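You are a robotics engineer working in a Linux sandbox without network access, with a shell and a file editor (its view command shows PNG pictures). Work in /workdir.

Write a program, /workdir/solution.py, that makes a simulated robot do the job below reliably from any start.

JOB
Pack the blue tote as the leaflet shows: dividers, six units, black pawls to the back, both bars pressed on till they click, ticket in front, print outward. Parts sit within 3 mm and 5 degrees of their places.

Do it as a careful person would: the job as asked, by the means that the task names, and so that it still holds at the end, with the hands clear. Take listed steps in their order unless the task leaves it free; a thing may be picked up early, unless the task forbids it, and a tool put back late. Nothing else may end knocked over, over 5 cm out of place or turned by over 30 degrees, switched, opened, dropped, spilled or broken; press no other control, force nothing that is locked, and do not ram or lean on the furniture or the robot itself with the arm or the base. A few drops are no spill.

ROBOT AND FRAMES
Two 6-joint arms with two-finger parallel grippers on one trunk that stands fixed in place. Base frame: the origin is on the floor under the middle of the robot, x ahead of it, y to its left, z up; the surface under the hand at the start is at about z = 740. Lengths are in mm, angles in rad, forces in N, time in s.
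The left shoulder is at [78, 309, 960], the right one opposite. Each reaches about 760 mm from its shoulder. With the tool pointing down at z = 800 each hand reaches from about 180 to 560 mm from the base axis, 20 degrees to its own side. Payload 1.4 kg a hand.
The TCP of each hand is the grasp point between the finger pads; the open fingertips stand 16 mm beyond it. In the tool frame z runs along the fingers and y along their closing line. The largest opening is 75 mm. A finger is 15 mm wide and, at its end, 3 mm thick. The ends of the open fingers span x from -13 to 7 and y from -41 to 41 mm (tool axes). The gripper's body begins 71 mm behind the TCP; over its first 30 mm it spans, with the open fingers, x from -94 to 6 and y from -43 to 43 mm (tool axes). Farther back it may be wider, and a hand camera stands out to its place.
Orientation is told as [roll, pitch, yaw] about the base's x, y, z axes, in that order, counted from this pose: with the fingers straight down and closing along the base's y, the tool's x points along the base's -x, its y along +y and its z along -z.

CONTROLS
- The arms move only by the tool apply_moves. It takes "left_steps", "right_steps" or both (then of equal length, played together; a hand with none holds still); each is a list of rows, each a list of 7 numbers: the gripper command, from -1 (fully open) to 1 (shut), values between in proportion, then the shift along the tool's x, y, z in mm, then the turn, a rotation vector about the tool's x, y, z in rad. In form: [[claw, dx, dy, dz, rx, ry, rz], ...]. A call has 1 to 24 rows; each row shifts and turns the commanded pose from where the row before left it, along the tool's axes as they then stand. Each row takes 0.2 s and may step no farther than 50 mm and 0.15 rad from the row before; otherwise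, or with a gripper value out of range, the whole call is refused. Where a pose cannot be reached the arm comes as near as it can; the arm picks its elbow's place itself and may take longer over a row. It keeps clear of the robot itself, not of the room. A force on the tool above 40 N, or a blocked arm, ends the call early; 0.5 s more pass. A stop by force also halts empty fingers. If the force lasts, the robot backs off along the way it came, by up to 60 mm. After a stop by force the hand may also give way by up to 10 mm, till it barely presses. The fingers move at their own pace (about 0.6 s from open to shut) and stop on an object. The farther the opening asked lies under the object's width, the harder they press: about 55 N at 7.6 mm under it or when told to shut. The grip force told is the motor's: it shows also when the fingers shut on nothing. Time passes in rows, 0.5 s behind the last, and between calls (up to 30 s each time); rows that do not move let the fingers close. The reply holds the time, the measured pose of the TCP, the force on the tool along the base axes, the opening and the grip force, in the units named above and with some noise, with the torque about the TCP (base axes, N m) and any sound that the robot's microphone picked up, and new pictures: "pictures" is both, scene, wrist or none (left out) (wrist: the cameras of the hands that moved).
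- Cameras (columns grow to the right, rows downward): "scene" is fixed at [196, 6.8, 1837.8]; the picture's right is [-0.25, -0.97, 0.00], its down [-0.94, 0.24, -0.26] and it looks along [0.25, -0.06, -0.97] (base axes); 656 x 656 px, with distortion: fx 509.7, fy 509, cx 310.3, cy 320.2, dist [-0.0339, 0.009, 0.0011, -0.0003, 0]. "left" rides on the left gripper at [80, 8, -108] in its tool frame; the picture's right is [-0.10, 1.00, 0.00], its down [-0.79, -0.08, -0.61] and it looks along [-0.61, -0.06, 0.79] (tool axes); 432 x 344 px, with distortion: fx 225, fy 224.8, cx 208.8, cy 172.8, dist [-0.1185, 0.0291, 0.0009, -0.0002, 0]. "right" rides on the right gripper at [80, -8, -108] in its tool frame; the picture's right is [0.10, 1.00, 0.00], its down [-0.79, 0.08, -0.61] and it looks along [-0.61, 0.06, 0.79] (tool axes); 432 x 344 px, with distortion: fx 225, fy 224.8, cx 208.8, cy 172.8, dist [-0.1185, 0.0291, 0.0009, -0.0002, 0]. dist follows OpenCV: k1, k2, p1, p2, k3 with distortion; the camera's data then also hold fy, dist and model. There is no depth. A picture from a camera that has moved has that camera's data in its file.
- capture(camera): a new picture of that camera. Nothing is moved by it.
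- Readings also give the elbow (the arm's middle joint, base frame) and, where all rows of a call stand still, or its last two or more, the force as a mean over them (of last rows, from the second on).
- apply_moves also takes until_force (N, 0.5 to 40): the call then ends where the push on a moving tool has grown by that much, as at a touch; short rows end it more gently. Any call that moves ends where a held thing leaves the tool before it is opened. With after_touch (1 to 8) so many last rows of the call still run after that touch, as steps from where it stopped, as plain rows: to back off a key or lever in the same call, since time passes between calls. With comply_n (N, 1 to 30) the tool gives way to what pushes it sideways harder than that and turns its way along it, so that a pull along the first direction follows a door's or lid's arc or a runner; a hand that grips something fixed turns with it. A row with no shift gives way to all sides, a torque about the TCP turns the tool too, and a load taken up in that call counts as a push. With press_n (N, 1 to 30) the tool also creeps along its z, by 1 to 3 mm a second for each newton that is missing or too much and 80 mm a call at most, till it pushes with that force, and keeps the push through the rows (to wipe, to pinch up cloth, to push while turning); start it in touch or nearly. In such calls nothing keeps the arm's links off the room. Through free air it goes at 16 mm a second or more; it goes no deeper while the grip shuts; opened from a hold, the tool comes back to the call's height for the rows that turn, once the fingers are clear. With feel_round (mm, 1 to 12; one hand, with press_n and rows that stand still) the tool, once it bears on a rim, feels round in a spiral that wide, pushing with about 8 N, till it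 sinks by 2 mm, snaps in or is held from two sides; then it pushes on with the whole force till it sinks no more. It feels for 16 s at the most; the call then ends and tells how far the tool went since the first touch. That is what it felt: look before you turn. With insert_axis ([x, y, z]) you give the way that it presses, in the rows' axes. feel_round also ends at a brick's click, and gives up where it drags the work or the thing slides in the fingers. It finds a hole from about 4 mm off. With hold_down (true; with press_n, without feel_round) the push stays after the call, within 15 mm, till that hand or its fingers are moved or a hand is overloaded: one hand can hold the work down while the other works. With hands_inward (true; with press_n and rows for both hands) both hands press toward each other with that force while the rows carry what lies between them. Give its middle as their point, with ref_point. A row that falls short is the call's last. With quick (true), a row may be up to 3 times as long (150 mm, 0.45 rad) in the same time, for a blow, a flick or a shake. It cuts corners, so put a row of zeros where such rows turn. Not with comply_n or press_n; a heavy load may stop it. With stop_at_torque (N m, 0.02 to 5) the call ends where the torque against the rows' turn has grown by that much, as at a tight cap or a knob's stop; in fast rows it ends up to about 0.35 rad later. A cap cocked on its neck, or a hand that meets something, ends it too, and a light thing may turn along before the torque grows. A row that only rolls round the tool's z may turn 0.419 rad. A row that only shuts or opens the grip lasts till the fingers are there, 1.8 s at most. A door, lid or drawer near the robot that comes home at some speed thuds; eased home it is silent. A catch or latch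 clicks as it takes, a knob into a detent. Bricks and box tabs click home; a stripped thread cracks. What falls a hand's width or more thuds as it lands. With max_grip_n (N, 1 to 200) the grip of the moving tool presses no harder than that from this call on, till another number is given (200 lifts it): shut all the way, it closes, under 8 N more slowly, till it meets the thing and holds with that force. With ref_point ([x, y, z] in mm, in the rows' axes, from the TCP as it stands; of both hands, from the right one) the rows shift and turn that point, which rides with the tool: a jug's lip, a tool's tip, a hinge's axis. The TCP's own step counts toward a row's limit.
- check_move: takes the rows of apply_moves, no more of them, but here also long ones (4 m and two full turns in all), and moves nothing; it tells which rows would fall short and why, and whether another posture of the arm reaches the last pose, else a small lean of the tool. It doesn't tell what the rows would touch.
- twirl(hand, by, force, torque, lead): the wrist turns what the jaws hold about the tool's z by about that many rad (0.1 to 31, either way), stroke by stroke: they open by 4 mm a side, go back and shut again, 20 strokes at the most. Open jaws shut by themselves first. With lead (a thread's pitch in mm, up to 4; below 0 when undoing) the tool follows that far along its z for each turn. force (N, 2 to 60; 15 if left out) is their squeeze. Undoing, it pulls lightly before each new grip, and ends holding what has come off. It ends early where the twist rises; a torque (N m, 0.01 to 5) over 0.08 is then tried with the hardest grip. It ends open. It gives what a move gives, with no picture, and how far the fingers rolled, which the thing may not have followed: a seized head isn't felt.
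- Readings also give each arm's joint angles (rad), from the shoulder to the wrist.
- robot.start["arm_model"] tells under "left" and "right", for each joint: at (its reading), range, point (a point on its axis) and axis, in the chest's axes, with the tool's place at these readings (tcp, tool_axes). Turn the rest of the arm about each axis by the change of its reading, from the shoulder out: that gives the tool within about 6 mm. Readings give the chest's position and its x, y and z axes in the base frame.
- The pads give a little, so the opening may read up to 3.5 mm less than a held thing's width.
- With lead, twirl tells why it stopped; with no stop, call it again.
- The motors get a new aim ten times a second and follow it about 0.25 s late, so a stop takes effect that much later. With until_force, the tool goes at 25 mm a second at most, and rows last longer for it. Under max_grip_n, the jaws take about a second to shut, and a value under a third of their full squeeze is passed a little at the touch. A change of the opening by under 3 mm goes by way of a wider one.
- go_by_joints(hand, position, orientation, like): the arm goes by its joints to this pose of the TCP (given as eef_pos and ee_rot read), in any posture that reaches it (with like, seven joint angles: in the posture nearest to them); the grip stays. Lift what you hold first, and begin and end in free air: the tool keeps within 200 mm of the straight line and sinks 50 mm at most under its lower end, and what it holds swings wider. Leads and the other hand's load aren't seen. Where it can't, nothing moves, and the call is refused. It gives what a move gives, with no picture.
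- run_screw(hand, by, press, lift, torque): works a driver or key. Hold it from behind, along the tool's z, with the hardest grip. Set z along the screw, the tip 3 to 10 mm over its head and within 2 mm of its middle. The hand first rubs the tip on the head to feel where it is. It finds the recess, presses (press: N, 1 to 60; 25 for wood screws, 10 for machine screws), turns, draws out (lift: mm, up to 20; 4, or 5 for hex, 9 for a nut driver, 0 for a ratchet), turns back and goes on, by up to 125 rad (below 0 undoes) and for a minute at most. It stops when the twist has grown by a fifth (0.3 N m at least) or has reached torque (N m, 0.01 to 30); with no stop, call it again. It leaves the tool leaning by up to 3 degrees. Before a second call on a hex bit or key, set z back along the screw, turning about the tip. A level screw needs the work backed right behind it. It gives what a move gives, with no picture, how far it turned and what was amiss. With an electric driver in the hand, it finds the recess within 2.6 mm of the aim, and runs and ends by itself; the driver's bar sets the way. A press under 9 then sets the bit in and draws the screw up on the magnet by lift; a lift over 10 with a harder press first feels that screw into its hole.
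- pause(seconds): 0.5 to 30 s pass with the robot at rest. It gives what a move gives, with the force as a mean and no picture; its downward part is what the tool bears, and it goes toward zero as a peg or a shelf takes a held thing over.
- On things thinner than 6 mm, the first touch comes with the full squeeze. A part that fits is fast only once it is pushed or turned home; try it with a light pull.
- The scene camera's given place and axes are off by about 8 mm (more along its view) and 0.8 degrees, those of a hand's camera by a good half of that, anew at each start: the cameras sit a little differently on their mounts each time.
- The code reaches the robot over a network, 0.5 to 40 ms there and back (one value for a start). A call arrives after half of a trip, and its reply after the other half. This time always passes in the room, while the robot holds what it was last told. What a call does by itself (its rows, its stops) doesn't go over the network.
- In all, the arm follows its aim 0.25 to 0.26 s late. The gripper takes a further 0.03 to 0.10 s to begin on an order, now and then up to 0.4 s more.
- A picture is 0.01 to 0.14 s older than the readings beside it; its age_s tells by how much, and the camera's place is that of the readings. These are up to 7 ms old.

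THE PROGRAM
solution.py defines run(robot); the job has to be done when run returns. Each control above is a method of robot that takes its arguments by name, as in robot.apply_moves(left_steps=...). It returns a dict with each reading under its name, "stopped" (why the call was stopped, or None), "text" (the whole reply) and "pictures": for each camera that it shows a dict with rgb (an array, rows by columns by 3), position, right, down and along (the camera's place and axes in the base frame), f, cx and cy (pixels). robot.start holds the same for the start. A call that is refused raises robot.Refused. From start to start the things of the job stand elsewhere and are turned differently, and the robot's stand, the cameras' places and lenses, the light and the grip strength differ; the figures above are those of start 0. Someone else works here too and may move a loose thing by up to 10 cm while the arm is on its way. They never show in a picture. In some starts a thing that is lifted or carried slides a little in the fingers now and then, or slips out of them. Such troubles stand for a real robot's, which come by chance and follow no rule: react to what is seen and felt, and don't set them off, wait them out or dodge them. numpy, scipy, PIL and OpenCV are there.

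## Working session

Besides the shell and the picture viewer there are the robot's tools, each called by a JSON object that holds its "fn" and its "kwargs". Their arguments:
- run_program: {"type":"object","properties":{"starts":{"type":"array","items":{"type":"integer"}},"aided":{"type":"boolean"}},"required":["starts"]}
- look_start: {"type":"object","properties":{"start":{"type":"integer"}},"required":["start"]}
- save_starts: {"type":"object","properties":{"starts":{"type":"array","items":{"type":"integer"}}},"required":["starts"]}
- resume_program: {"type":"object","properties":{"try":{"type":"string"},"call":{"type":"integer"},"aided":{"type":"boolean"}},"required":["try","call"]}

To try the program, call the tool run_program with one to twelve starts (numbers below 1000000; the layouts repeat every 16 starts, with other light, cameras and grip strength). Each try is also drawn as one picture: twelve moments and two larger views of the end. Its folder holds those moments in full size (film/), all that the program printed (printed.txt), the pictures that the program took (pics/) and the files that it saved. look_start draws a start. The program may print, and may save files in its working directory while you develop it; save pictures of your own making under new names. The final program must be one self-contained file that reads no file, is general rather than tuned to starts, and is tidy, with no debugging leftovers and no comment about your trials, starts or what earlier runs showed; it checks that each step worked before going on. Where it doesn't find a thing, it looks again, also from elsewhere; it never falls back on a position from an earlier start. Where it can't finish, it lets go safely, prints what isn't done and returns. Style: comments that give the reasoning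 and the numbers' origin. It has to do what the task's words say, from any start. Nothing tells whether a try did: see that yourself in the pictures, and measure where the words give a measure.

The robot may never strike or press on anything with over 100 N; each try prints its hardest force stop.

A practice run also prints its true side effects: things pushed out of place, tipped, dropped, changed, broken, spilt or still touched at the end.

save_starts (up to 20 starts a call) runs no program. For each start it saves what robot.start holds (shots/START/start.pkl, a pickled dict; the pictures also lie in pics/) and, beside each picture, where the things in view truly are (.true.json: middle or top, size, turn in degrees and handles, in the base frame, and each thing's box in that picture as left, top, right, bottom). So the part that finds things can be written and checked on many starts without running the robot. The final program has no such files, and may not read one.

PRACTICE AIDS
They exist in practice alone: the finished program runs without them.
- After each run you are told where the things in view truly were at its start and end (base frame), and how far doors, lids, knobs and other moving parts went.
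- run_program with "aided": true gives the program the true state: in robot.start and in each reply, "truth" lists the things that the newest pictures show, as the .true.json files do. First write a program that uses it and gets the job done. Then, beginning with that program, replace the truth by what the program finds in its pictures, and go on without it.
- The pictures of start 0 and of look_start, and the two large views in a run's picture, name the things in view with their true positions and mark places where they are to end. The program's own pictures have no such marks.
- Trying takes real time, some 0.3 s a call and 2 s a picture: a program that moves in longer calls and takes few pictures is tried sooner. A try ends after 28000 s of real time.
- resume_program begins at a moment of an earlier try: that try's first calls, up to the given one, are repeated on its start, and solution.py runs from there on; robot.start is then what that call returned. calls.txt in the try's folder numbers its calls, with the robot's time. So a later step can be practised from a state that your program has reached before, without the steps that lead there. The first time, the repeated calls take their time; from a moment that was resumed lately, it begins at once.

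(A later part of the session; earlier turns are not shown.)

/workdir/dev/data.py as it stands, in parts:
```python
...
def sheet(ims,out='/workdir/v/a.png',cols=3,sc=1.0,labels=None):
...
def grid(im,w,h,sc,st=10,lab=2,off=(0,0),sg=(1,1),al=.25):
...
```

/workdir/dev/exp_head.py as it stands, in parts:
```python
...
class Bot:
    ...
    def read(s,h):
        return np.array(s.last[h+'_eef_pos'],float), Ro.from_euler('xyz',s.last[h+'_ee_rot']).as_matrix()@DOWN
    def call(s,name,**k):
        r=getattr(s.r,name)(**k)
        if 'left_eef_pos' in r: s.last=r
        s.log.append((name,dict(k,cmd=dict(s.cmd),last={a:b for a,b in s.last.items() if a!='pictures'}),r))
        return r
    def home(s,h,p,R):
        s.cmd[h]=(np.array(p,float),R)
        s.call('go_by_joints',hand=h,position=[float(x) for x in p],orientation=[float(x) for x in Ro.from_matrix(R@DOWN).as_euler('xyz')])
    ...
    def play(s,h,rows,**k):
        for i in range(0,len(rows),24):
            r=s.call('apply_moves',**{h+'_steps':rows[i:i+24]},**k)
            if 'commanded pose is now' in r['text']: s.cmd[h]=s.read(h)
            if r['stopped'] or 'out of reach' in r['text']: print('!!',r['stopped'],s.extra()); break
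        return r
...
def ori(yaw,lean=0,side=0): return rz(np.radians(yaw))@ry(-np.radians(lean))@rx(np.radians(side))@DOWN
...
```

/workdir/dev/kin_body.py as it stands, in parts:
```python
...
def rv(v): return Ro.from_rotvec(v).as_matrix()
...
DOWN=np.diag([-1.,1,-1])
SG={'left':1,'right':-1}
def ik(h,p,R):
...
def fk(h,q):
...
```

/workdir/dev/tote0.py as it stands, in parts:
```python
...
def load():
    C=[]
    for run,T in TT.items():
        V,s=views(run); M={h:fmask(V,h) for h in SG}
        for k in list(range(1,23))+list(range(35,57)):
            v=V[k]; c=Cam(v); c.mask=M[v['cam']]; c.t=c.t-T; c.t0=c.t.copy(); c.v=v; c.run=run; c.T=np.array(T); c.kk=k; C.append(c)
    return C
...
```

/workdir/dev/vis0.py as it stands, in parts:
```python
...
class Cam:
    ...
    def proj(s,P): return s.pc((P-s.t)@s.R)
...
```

```bash
cd /workdir/dev; export OMP_NUM_THREADS=1 OPENBLAS_NUM_THREADS=1; cat > cal0.py <<'E'
from tote0 import *
from scipy.optimize import least_squares
S=pickle.load(open('S1.pkl','rb'))
def frames(h,q):
    s=SG[h]
    P=np.array([[60,300*s,0],[80,300*s,0],[80,300*s,264],[20,300*s,509],[20,300*s,583],[20,300*s,583.]]);P[:,2]+=960
    A=np.array([[0,0,-s],[0,1,0],[0,1,0],[0,1,0],[-s,0,0],[0,1,0.]])
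    for i in range(5,-1,-1):
        r=rv(A[i]*q[i]); P[i+1:]=P[i]+(P[i+1:]-P[i])@r.T; A[i+1:]=A[i+1:]@r.T
    return P,A
def readpose(L,h): return np.array(L[h+'_eef_pos']),Ro.from_euler('xyz',L[h+'_ee_rot']).as_matrix()@DOWN
if __name__=='__main__':
  for run,(C,X) in S.items():
    for h in SG:
        CC=[c for c in C if c.v['cam']==h and c.nobs>50]; rows=[];Y=[];D=[]
        for c in CC:
            p,R=readpose(c.v['last'],h); q=ik(h,p,R)[0]; P,A=frames(h,q); cam=c.t0+c.T
            Jq=np.r_[np.cross(A,cam-P).T,A.T]
            Jm=np.block([[R,np.zeros((3,3))],[np.zeros((3,3)),R]])
            Jb=np.block([[np.eye(3),np.cross(np.eye(3),cam-[60,300*SG[h],960]).T],[np.zeros((3,3)),np.eye(3)]])
            # gravity torques
            pts=[(P[1]+P[2])/2,(P[2]+P[3])/2,P[4],p+R@[-40,0,-100]]; ms=[1.4,1.0,.8,.7]; first=[1,2,3,5]
            tau=np.array([sum(m*9.81e-3*np.cross(x-P[j],[0,0,-1])@A[j] for x,m,f in zip(pts,ms,first) if f>=j) for j in range(6)])
            e=ik(h,*c.v['cmd'][h])[0]-q
            D.append((Jq,Jm,Jb,tau,e,q)); Y.append(np.r_[c.t-c.t0,Ro.from_matrix(c.R@c.R0.T).as_rotvec()])
        Y=np.array(Y); W=np.array([1,1,1,250,250,250])
        def go(name,f,show=0):
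            J=np.concatenate([f(*d)*W[:,None] for d in D]); y=(Y*W).ravel(); x=np.linalg.lstsq(J,y,rcond=1e-6)[0]; r=(y-J@x).reshape(-1,6)/W
            print(' ',name,np.r_[r.std(0)[:3],np.degrees(r.std(0)[3:])],(x*1000).round(0)[:show] if show else ''); return x,r
        print(run,h,len(CC))
        go('off',lambda Jq,Jm,Jb,t,e,q:Jq,6)
        go('off+m',lambda Jq,Jm,Jb,t,e,q:np.c_[Jq,Jm])
        go('off+m+b',lambda Jq,Jm,Jb,t,e,q:np.c_[Jq,Jm,Jb])
        go('+tau',lambda Jq,Jm,Jb,t,e,q:np.c_[Jq*t,Jq,Jm,Jb],6)
        x,r=go('+sg',lambda Jq,Jm,Jb,t,e,q:np.c_[Jq*np.tanh(e/.008),Jq*t,Jq*np.tanh(t/.05)*[0,0,0,1,1,1],Jq,Jm,Jb],18)
E
time python3 cal0.py
```

```text
005_start1 left 32
  off [2.76 2.82 1.66 0.34 0.2  0.17] [  3.  16. -43.  60.  31. -36.]
  off+m [1.29 1.64 1.68 0.3  0.18 0.17] 
  off+m+b [0.68 0.79 0.63 0.19 0.17 0.16] 
  +tau [0.59 0.81 0.64 0.12 0.15 0.15] [  0.   0.   3.   5.  31. 269.]
  +sg [0.35 0.55 0.48 0.06 0.09 0.06] [-4. -1.  0. -1. -3. -2.  0.  1.  3.  2.  7. -2. -0.  0. -0.  1.  1.  7.]
005_start1 right 31
  off [1.89 4.88 2.79 0.31 0.32 0.25] [ 10. -40.  48. -44.  -7.  16.]
  off+m [1.29 2.48 2.16 0.26 0.27 0.24] 
  off+m+b [0.98 0.87 0.77 0.21 0.17 0.21] 
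  +tau [0.95 0.8  0.72 0.13 0.14 0.21] [  0.   0.   5.   6.  22. 234.]
  +sg [0.57 0.64 0.66 0.07 0.09 0.1 ] [-4. -1. -1. -2. -2. -2.  0.  1.  3. -0.  4.  4. -0.  0.  0.  2.  2.  7.]
005_start12 left 32
  off [2.92 4.06 1.59 0.44 0.4  0.2 ] [-11. -18.   5.   7. -21. -68.]
  off+m [0.9  0.8  0.65 0.23 0.2  0.18] 
  off+m+b [0.75 0.75 0.69 0.19 0.2  0.17] 
  +tau [0.63 0.74 0.6  0.13 0.16 0.17] [  0.   0.   1.  12.  35. 386.]
  +sg [0.34 0.43 0.46 0.06 0.09 0.06] [-4. -1. -0. -2. -3. -2.  0.  1.  2.  6. 18.  1.  0. -0. -0.  2.  0. 13.]
005_start12 right 28
  off [2.15 4.44 3.3  0.36 0.37 0.2 ] [-14.  55. -46.  53.  14.   3.]
  off+m [2.04 2.86 2.19 0.35 0.34 0.2 ] 
  off+m+b [0.98 0.85 0.94 0.23 0.24 0.19] 
  +tau [0.87 0.8  0.82 0.14 0.19 0.18] [  0.   1.   3.  15.  26. 452.]
  +sg [0.51 0.5  0.51 0.07 0.1  0.07] [-4. -2. -0. -2. -3. -2. -0.  1.  1.  8.  6. -7. -0. -0.  0.  1.  1.  7.]
005_start6 left 28
  off [2.89 2.53 3.01 0.37 0.34 0.19] [ -2. -49.  47. -17.   5.  18.]
  off+m [1.1  1.21 1.84 0.19 0.14 0.17] 
  off+m+b [0.76 0.87 0.76 0.19 0.14 0.16] 
  +tau [0.71 0.82 0.56 0.14 0.12 0.17] [  0.   1.   6.   1.  32. 152.]
  +sg [0.41 0.35 0.41 0.06 0.08 0.05] [-5. -1.  0. -1. -3. -4. -0.  1.  4. -0. 28.  4. -0. -0. -0.  2. -1.  3.]
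005_start6 right 33
  off [3.02 4.24 2.9  0.61 0.34 0.21] [ 11. -43.  54. -65.  21.  13.]
  off+m [1.89 2.68 2.47 0.31 0.25 0.2 ] 
  off+m+b [0.86 0.96 0.69 0.18 0.19 0.17] 
  +tau [0.81 0.93 0.53 0.12 0.18 0.17] [  0.   0.  -1.  10.  24. 117.]
  +sg [0.59 0.56 0.48 0.06 0.13 0.07] [-5. -1. -1. -1. -2. -1. -0.  1.  1.  4.  7. 10. -0. -0. -0.  1.  1. -8.]
real	0m1.318s
user	0m0.848s
sys	0m0.452s
```

```bash
cd /workdir/dev; export OMP_NUM_THREADS=1 OPENBLAS_NUM_THREADS=1; cat > ortho.py <<'E'
from tote0 import *
def ortho(C,o,ex,ey,w,h,sc,cosmin=.5,dmax=330,occ=None,med=False,gain=1.):
    o,ex,ey=[np.array(a,float) for a in (o,ex,ey)]; n=np.cross(ex,ey); ims=[];ws=[]
    for c in C:
        oo,exx,eyy=c.tf(o,ex,ey) if hasattr(c,'tf') else (o,ex,ey)
        n=np.cross(exx,eyy); d=c.t-oo; D=np.linalg.norm(d)
        if d@n/D<cosmin or D>dmax or (-d@c.R[:,2])<.55*D: continue
        u,v=np.meshgrid(np.arange(-w/2,w/2,1/sc),-np.arange(-h/2,h/2,1/sc)); P=oo+u[...,None]*exx+v[...,None]*eyy
        uv=c.proj(P).astype(np.float32); m=1-cv2.remap(c.mask,uv[...,0],uv[...,1],cv2.INTER_LINEAR,borderValue=1)
        ims.append(cv2.remap(c.img,uv[...,0],uv[...,1],cv2.INTER_CUBIC)); ws.append(m*(200/D)**4+1e-6)
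    print('views',len(ims))
    if not ims: return np.zeros((int(h*sc),int(w*sc),3))
    ims=np.array(ims);ws=np.array(ws)[...,None]
    return (ims*ws).sum(0)/ws.sum(0)*gain
def mirrored(C,sy=(1,-1),sx=(1,)):
    import copy; out=[]
    for c in C:
        for a in sx:
            for b in sy:
                d=copy.copy(c); M=np.array([a,b,1.]); d.t=c.t*M; d.R=c.R*M[:,None]; out.append(d)
    return out
E
python3 -c "
from ortho import *
S=pickle.load(open('S1.pkl','rb')); C=[c for r in S.values() for c in r[0] if c.nobs>80]
M=mirrored(C); M4=mirrored(C,sx=(1,-1))
def G(C,o,ex,ey,w,h,sc,off,sg=(1,1),**k):
    im=ortho(C,o,ex,ey,w,h,sc,**k); im=np.repeat(im[...,2:3]*.7+im[...,1:2]*.3,3,2) if k.get('gain') else im
    return grid(im,w,h,sc,5,2,off,sg,.15)
a=G(M,(-105,105,64),(0,-1,0),(1,0,0),80,60,8,(105,-105),(-1,1),cosmin=.85,dmax=260)
b=G(M,(-108,40,56),(0,-1,0),(1,0,0),40,30,16,(40,-108),(-1,1),cosmin=.95,dmax=280,gain=1.4)
c=G(M4,(0,128,35),(1,0,0),(0,0,1),80,70,8,(0,35),cosmin=.55,dmax=330,gain=1.8)
d=G(M4,(100,44,35),(0,-1,0),(0,0,1),80,70,8,(44,35),(-1,1),cosmin=.55,dmax=330,gain=1.8)
e=G(M,(-112,25,35),(0,-1,0),(0,0,1),80,70,8,(25,35),(-1,1),cosmin=.4,dmax=330,gain=1.8)
f=G(M4,(0,130,54),(1,0,0),(0,1,0),40,30,16,(0,130),cosmin=.93,dmax=300,gain=1.4)
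sheet([a,b,f,c,d,e])
"
```

```text
views 61
views 44
views 44
views 62
views 15
views 30
```

View /workdir/v/a.png

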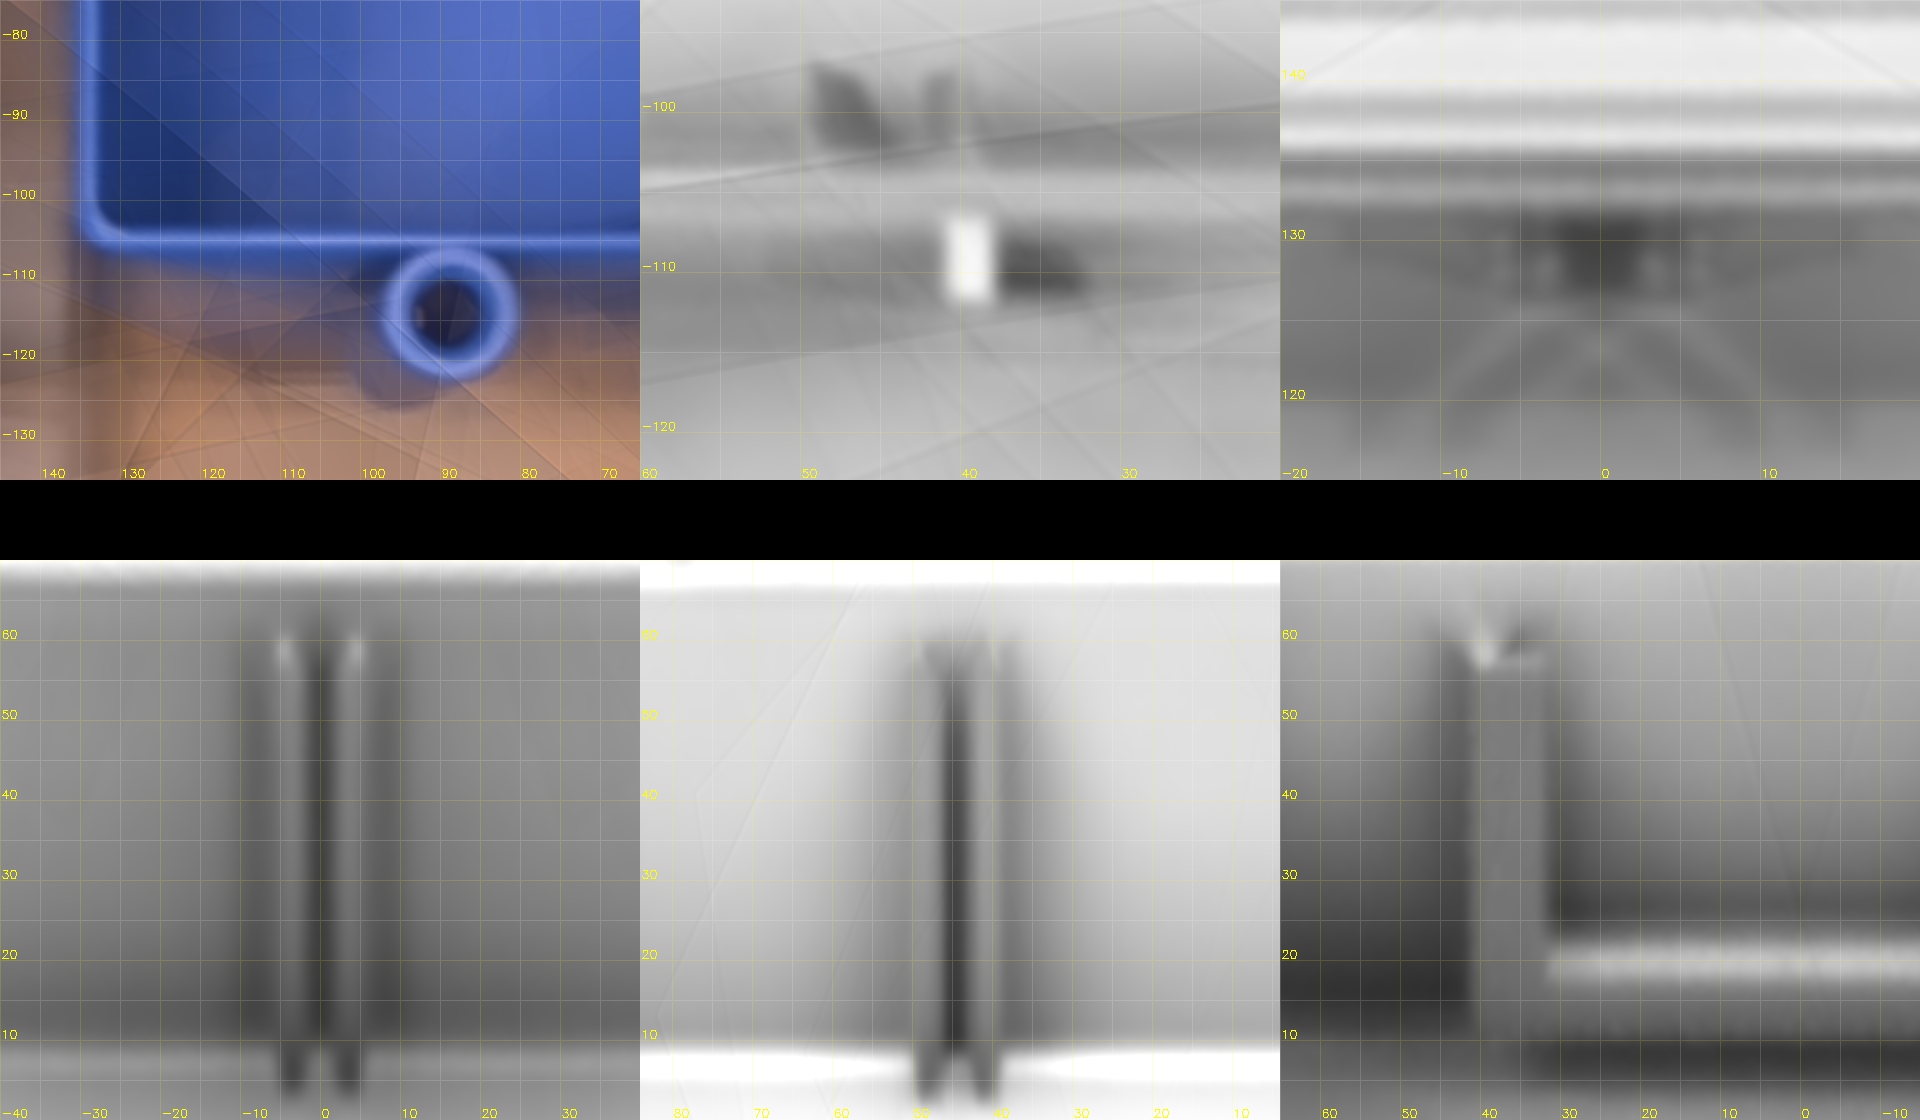

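```bash
cd /workdir/dev; export OMP_NUM_THREADS=1 OPENBLAS_NUM_THREADS=1; cat > cal1.py <<'E'
from cal0 import *
sets=[]
for run,(C,X) in S.items():
    for h in SG:
        D=[];prev=None
        for c in C:
            if c.v['cam']!=h: continue
            p,R=readpose(c.v['last'],h); q=ik(h,p,R)[0]; P,A=frames(h,q)
            pts=[(P[1]+P[2])/2,(P[2]+P[3])/2,P[4],p+R@[-35,0,-100]]; ms=[1.4,1.0,.8,.7]; first=[1,2,3,5]
            tau=np.array([sum(m*9.81e-3*np.cross(x-P[j],[0,0,-1])@A[j] for x,m,f in zip(pts,ms,first) if f>=j) for j in range(6)])
            mv=np.clip((q-prev)/.01,-1,1) if prev is not None else None; prev=q
            if mv is not None and c.nobs>50 and c.kk!=23 and c.kk!=57 or 0: D.append((q,tau,mv,R.T@(c.t0+c.T-p),R.T@c.R0,c.t+c.T,c.R,ik(h,*c.v['cmd'][h])[0]-q))
        sets.append((run,h,D)); print(run,h,np.mean([d[3] for d in D],0),np.std([d[3] for d in D],0),np.degrees(np.std([Ro.from_matrix(d[4]@D[0][4].T).as_rotvec() for d in D],0)))
def res(x,show=False):
    fl,bl,gs=x[:6],x[6:12],x[12:18]; out=[x[:18]*np.r_[[20]*6,[100]*12]]
    for k,(run,h,D) in enumerate(sets):
        y=x[18+18*k:36+18*k]; r=[]
        mp=np.mean([d[3] for d in D],0); mR=Ro.from_matrix([d[4] for d in D]).mean().as_matrix()
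        for q,tau,mv,_,_,t,Rc,e in D:
            p,R=fk(h,q+y[:6]+fl*tau+bl*mv+gs*np.tanh(tau/.1))
            o=np.array([60,300*SG[h],960]); B=rv(y[15:18]); p=o+B@(p-o)+y[12:15]; R=B@R
            r.append(np.r_[t-p-R@(mp+y[6:9]),250*Ro.from_matrix(Rc@(R@rv(y[9:12])@mR).T).as_rotvec()])
        r=np.array(r); out+=[r.ravel()/.4,y/np.r_[[.06]*6,[4]*3,[.01]*3,[10]*3,[.02]*3]]
        if show: print(run,h,'rms',r.std(0)*[1,1,1,.23,.23,.23],'\n   dq',(y[:6]*1e3).round(),'mount',y[6:9].round(1),(y[9:12]*1e3).round(),'base',y[12:15].round(1),(y[15:]*1e3).round())
    return np.concatenate(out)
x=np.zeros(18+18*6)
from scipy.sparse import lil_matrix
n=len(res(x)); sp=lil_matrix((n,len(x))); sp[:,:18]=1; o=18
for k,s in enumerate(sets): m=6*len(s[2])+18; sp[o:o+m,18+18*k:36+18*k]=1; o+=m
from scipy.optimize._numdiff import approx_derivative
for it in range(4):
    J=approx_derivative(res,x,method='2-point',sparsity=sp).toarray(); x=x-np.linalg.lstsq(J,res(x),rcond=None)[0]
res(x,True); print(x[:18].reshape(3,6)*1e3); print(np.sqrt(np.diag(np.linalg.inv(J.T@J)))[:18].reshape(3,6)*1e3)
print(np.array([d[1] for d in sets[0][2]]).min(0),np.array([d[1] for d in sets[0][2]]).max(0))
for run,h,D in sets:
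    e=np.array([d[7] for d in D]); m=np.array([d[2] for d in D])
    print(h,'up',np.array([np.median(e[m[:,j]>.9,j]) for j in range(6)])*1e3,'dn',np.array([np.median(e[m[:,j]<-.9,j]) if (m[:,j]<-.9).any() else 0 for j in range(6)])*1e3)
E
time python3 cal1.py; ls -l --time-style=full-iso ../runs/005_start*/log.pkl | cut -c 40-
```

```text
005_start1 left [  79.51    8.22 -107.59] [0.39 0.5  0.21] [0.04 0.04 0.03]
005_start1 right [  80.16   -7.97 -107.76] [0.36 0.53 0.17] [0.04 0.05 0.03]
005_start12 left [  80.29    7.95 -107.74] [0.28 0.49 0.2 ] [0.05 0.04 0.04]
005_start12 right [  79.56   -8.02 -107.64] [0.44 0.34 0.2 ] [0.06 0.04 0.04]
005_start6 left [  79.77    7.33 -107.55] [0.4  0.23 0.2 ] [0.05 0.04 0.03]
005_start6 right [  79.69   -7.57 -107.56] [0.45 0.32 0.15] [0.05 0.07 0.03]
005_start1 left rms [0.35 0.39 0.59 0.06 0.1  0.06] 
   dq [  9.   5. -13.  37.  25. -27.] mount [ 2.1  3.3 -7.4] [-4. -2. -2.] base [ 8.3 -0.8 -3.1] [ -1. -15.  -1.]
005_start1 right rms [0.56 0.59 0.66 0.08 0.11 0.11] 
   dq [ -8.   2. -16. -34. -18.  -2.] mount [ 4.8  1.2 -2.4] [-0. -3. -1.] base [-10.4   0.    0.4] [ -1. -13.  -1.]
005_start12 left rms [0.41 0.36 0.51 0.07 0.08 0.07] 
   dq [ -6.   4.  -8.  -8. -28. -62.] mount [ 4.7  2.5 -6.2] [-10.  -9.  -0.] base [-0.1  0.6  2. ] [ -2. -10.   1.]
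005_start12 right rms [0.49 0.46 0.59 0.06 0.13 0.08] 
   dq [ -2.   5. -11.  67.  12.  15.] mount [1.9 0.8 8.7] [-4. -0. -0.] base [15.3  1.2 -1.7] [  2. -13.  -0.]
005_start6 left rms [0.36 0.3  0.53 0.06 0.09 0.05] 
   dq [ -1.  -2.  -4. -28. -11.  20.] mount [ 2.   5.2 -6.7] [-8. -8. -4.] base [-5.5  2.1  3.1] [  3. -11.   0.]
005_start6 right rms [0.65 0.61 0.53 0.08 0.12 0.07] 
   dq [  2.  10. -16. -49.  11.   7.] mount [-2.6 -4.  -1.2] [  4. -11.   3.] base [-12.7   1.1   1.4] [ -1. -17.   0.]
[[ 0.    0.79  2.48  1.51  9.85  4.67]
 [-2.92 -1.33 -0.09 -1.22 -2.5   0.13]
 [-0.    0.69 -1.93  2.06  0.67  1.49]]
[[50.    0.06  0.6   0.95  5.   44.79]
 [ 0.08  0.11  0.14  0.14  0.14  0.99]
 [10.    9.26  9.27  0.28  0.78  4.65]]
[ 0.    3.38  4.59 -0.33 -0.13 -0.01] [ 0.   11.2   5.57  0.69  0.22  0.01]
left up [ 4.57 23.66 13.17 12.9  18.82 12.68] dn [ -7.09 -29.01 -19.34 -14.29 -20.06   0.  ]
right up [ 6.26 20.35 19.39 20.02 15.31 11.71] dn [ -8.52 -33.16 -18.97 -26.24 -14.62   0.  ]
left up [ 6.41 23.55 13.96 23.21 20.49 14.64] dn [ -6.61 -26.59 -20.87 -23.72 -19.8    0.  ]
right up [ 5.15 18.44 20.48 19.22 20.97 13.52] dn [ -8.76 -32.21 -12.95 -25.56 -20.75   0.  ]
left up [ 4.83 23.62 12.57 22.94 20.67 10.14] dn [ -6.42 -31.59 -17.92 -23.05 -20.37   0.  ]
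right up [ 5.51 25.89 17.07 22.64 20.37 16.72] dn [ -5.63 -32.9  -24.22 -25.86 -20.81   0.  ]
12-21 19:06:26.121407280 +0000 ../runs/005_start1/log.pkl
12-21 19:06:27.137407316 +0000 ../runs/005_start12/log.pkl
12-21 19:06:14.137406851 +0000 ../runs/005_start6/log.pkl
real	0m23.983s
user	0m7.850s
sys	0m15.870s
```

```bash
cd /workdir/dev; export OMP_NUM_THREADS=1 OPENBLAS_NUM_THREADS=1; python3 - <<'E'
from cal0 import *
C=S['005_start12'][0]
for c in C[:8]:
    h=c.v['cam']; p,R=readpose(c.v['last'],h); q=np.array(c.v['last'][h+'_joint angles'])[[0,1,3,4,5,6]]
    print(R.T@(c.t0+c.T-p), Ro.from_matrix(R.T@c.R0).as_rotvec(degrees=True),(q-ik(h,p,R)[0])*1e3,c.v['age_s'])
L=pickle.load(open('../runs/005_start12/log.pkl','rb'))
for n,k,r in L[5:14]:
    if 'right_eef_pos' in r: print(n,r['clock'],r['right_eef_pos'],r['right_ee_rot'],r['left_eef_pos'],r['left_ee_rot'])
    else: print(n,r['text'],r.get('taken'))
E
sed -e 's/p,R=readpose(c.v\[.last.\],h); q=ik/R=c.R0@MR[h].T; p=c.t0+c.T-R@MP[h]; q=ik/' -e 's/^sets=\[\]/sets=[];MP={h:np.array([80,8*SG[h],-107.7]) for h in SG};MR={h:(lambda r,a:np.array([r,np.cross(a,r),a]).T)(np.array([-.0973*SG[h],.99525,0]),np.array([-.6092,-.05956*SG[h],.79078])) for h in SG}/' cal1.py > cal2.py; python3 cal2.py | sed -n 7,24p
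```

```text
[  80.44   -8.08 -107.85] [-30.61 -27.77  81.17] [ 1.09  1.03  0.37 -1.15 -1.18 -0.16] 0.018
[  80.04   -8.58 -107.32] [-30.66 -27.62  81.11] [-0.52  2.14 -0.87  0.94  0.16 -1.29] 0.036
[  80.13   -8.3  -107.48] [-30.64 -27.64  81.15] [ 0.61  0.68 -1.67  0.05 -0.62 -1.32] 0.02
[  80.36   -8.16 -107.87] [-30.59 -27.69  81.14] [ 0.03 -0.38  2.11 -0.94 -0.42 -1.14] 0.038
[  80.47   -8.3  -107.55] [-30.63 -27.74  81.25] [-0.74  0.04  0.31 -1.05 -1.08 -0.34] 0.046
[  79.8    -8.42 -107.64] [-30.57 -27.67  81.16] [ 1.03  0.23 -0.12  0.4  -0.17 -0.07] 0.031
[  79.67   -8.17 -107.55] [-30.48 -27.68  81.24] [-0.12  2.39 -1.58  0.66 -0.63  1.11] 0.049
[  79.85   -8.28 -107.84] [-30.51 -27.63  81.2 ] [ 0.69  1.01  0.02  1.19  1.13 -0.15] 0.033
apply_moves 7.5 [422.9, -123.4, 973.6] [0.0, -0.224, 1.75] [249.5, 477.3, 1001.5] [-0.016, 0.01, 0.011]
pause 8.5 [423.5, -123.1, 973.9] [-0.002, -0.225, 1.759] [249.4, 477.3, 1001.5] [-0.016, 0.01, 0.011]
capture taken 
apply_moves 11.0 [344.8, -10.6, 960.3] [-0.129, 0.234, 1.92] [249.3, 477.2, 1001.4] [-0.016, 0.012, 0.011]
pause 12.0 [345.2, -11.0, 960.7] [-0.133, 0.237, 1.916] [249.3, 477.2, 1001.3] [-0.016, 0.012, 0.011]
capture taken 
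apply_moves 14.8 [358.4, -1.4, 859.1] [-0.18, -0.066, 1.655] [249.2, 477.1, 1001.4] [-0.016, 0.012, 0.011]
pause 15.8 [359.6, 1.5, 859.2] [-0.187, -0.08, 1.651] [249.2, 477.1, 1001.4] [-0.016, 0.012, 0.011]
capture taken 
005_start1 left rms [0.34 0.36 0.58 0.05 0.1  0.07] 
   dq [  9.   5. -13.  36.  25. -27.] mount [ 1.8  3.6 -7. ] [-4. -2. -2.] base [ 7.7 -1.3 -2.7] [ -1. -14.  -1.]
005_start1 right rms [0.53 0.59 0.67 0.07 0.1  0.1 ] 
   dq [ -7.   1. -17. -32. -17.  -2.] mount [ 5.2  1.1 -2.1] [-0. -3. -1.] base [-9.6  0.1  0.5] [ -2. -12.  -1.]
005_start12 left rms [0.42 0.35 0.48 0.06 0.08 0.06] 
   dq [ -7.   3.  -7.  -8. -29. -62.] mount [ 5.2  2.6 -6.3] [-10.  -8.  -0.] base [0.7 0.2 2. ] [ -2. -10.   1.]
005_start12 right rms [0.47 0.42 0.59 0.06 0.12 0.08] 
   dq [ -1.   4. -11.  67.  12.  16.] mount [1.6 0.6 8.8] [-4.  1. -0.] base [15.3  1.4 -1.9] [  2. -14.  -0.]
005_start6 left rms [0.38 0.32 0.49 0.06 0.08 0.05] 
   dq [ -1.  -2.  -5. -26. -11.  21.] mount [ 2.   4.8 -6.4] [-8. -9. -4.] base [-5.6  2.7  3.2] [  3. -11.   0.]
005_start6 right rms [0.66 0.62 0.53 0.07 0.12 0.08] 
   dq [  1.  11. -18. -48.  10.   7.] mount [-2.7 -3.7 -1. ] [  5. -11.   3.] base [-13.    0.7   1.3] [ -1. -17.   0.]
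[[ 0.    0.81  2.56  1.2  12.88  6.78]
 [-2.9  -1.34 -0.06 -1.22 -2.52 -0.22]
 [ 0.    0.61 -1.98  2.09  0.28  2.35]]
[[50.    0.06  0.6   0.95  4.99 44.79]
 [ 0.08  0.11  0.14  0.14  0.14  1.15]
 [10.    9.26  9.27  0.28  0.78  4.65]]
```

```bash
cd /workdir; cat > dev/e4.py <<'E'
def run(robot):
    b=Bot(robot); h='right'; rng=np.random.default_rng(0)
    rd=lambda: ik(h,*b.read(h))[0]
    HALF=np.array([7,27,17,22,19,14])*1e-3; MID=np.array([0,-5,0,-2,0,0])*1e-3
    D=[]
    try:
        b.home('left',[250,480,1000],ori(0))
        for p,R in (([440,-100,900],ori(0,10)),([480,-60,880],ori(90,25))):
            b.home(h,p,R); b.call('pause',seconds=.5)
            for hold in (1,3):
                for k in range(24):
                    q=rd(); u=rng.choice([-1,1],6)*(HALF*rng.uniform(.6,1.3,6)+rng.uniform(0,.006,6))+MID
                    rows=[]
                    for i in range(1+hold): rows+=b.rows(h,*fk(h,q+u),step=49,astep=.149)
                    rows+=b.rows(h,*fk(h,q+MID),step=49,astep=.149)
                    b.play(h,rows); q1=rd()
                    if k%6==0: b.call('pause',seconds=.5)
                    D.append((hold,q,u,q1-q,rd()-q1))
    finally: pickle.dump(D,open('D.pkl','wb'))
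E
cat dev/kin_body.py dev/exp_head.py dev/e4.py > solution.py
```

```text
(no output)
```

{"fn": "run_program", "kwargs": {"starts": [2]}}

```text
start 2: the program ran to its end; ended at 152 s after 117 calls; force stops 0; side effects: none; picture: runs/006_start2/film.png
truly, at the start (base frame, mm): long divider middle [440.0, -303.0, 777.0], turned 0.0 degrees; short divider middle [475.0, -227.0, 777.0], turned 0.0 degrees; short divider middle [475.0, -250.0, 777.0], turned -1.0 degrees; finished ratchet unit middle [341.0, 177.0, 767.0], turned -12.0 degrees; finished ratchet unit middle [354.0, 287.0, 767.0], turned -1.0 degrees; finished ratchet unit middle [470.0, 197.0, 767.0], turned -179.0 degrees; finished ratchet unit middle [472.0, 302.0, 767.0], turned -4.0 degrees; finished ratchet unit middle [604.0, 193.0, 767.0], turned -3.0 degrees; finished ratchet unit middle [605.0, 304.0, 767.0], turned 168.0 degrees; lot ticket middle [328.0, -248.0, 789.0], turned -90.0 degrees; yellow stacking bar middle [440.0, -341.0, 753.0], turned -90.0 degrees; yellow stacking bar middle [440.0, -381.0, 753.0], turned -90.0 degrees; blue tote middle [452.0, -35.0, 772.0], turned -90.0 degrees; leaflet middle [697.0, -107.0, 873.0], turned -89.0 degrees; folded blue t-shirt middle [319.0, 553.0, 769.0], turned -89.0 degrees
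truly, at the end (base frame, mm): long divider middle [440.0, -303.0, 777.0], turned 0.0 degrees; short divider middle [475.0, -227.0, 777.0], turned 0.0 degrees; short divider middle [475.0, -250.0, 777.0], turned -1.0 degrees; finished ratchet unit middle [341.0, 177.0, 767.0], turned -12.0 degrees; finished ratchet unit middle [354.0, 287.0, 767.0], turned -1.0 degrees; finished ratchet unit middle [470.0, 197.0, 767.0], turned -179.0 degrees; finished ratchet unit middle [472.0, 302.0, 767.0], turned -4.0 degrees; finished ratchet unit middle [604.0, 193.0, 767.0], turned -3.0 degrees; finished ratchet unit middle [605.0, 304.0, 767.0], turned 168.0 degrees; lot ticket middle [328.0, -248.0, 789.0], turned -90.0 degrees; yellow stacking bar middle [440.0, -341.0, 753.0], turned -90.0 degrees; yellow stacking bar middle [440.0, -381.0, 753.0], turned -90.0 degrees; blue tote middle [452.0, -35.0, 772.0], turned -90.0 degrees; leaflet middle [697.0, -107.0, 873.0], turned -89.0 degrees; folded blue t-shirt middle [319.0, 553.0, 769.0], turned -89.0 degrees; folded blue t-shirt middle [326.0, 556.0, 749.0], turned -91.0 degrees
```

```bash
cd /workdir; python3 - <<'E'
import pickle,glob,numpy as np,cv2
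D=pickle.load(open(sorted(glob.glob('runs/*/D.pkl'))[-1],'rb'))
W=np.full((760,1500,3),255,np.uint8)
for j in range(6):
    ox,oy=250+500*(j%3),190+380*(j//3)
    for t in range(-40,41,10):
        cv2.line(W,(ox+t*5,oy-180),(ox+t*5,oy+180),(220,220,220)); cv2.putText(W,str(t),(ox+t*5-8,oy+175),0,.35,(0,0,0))
    for t in range(-15,16,5): cv2.line(W,(ox-230,oy-t*12),(ox+230,oy-t*12),(220,220,220)); cv2.putText(W,str(t),(ox-245,oy-t*12),0,.35,(0,0,0))
    for i,(hold,q,u,d,cr) in enumerate(D):
        cv2.circle(W,(int(ox+u[j]*5e3),int(oy-d[j]*12e3)),4,(0,0,255) if hold==1 else (255,0,0),-1 if i<48 else 1)
cv2.imwrite('v/a.png',W)
print(np.std([d[4] for d in D[::6]],0)*1e3)
E
```

```text
[0.47080752 0.60669708 1.05537226 0.90089695 0.65667376 0.18843699]
```

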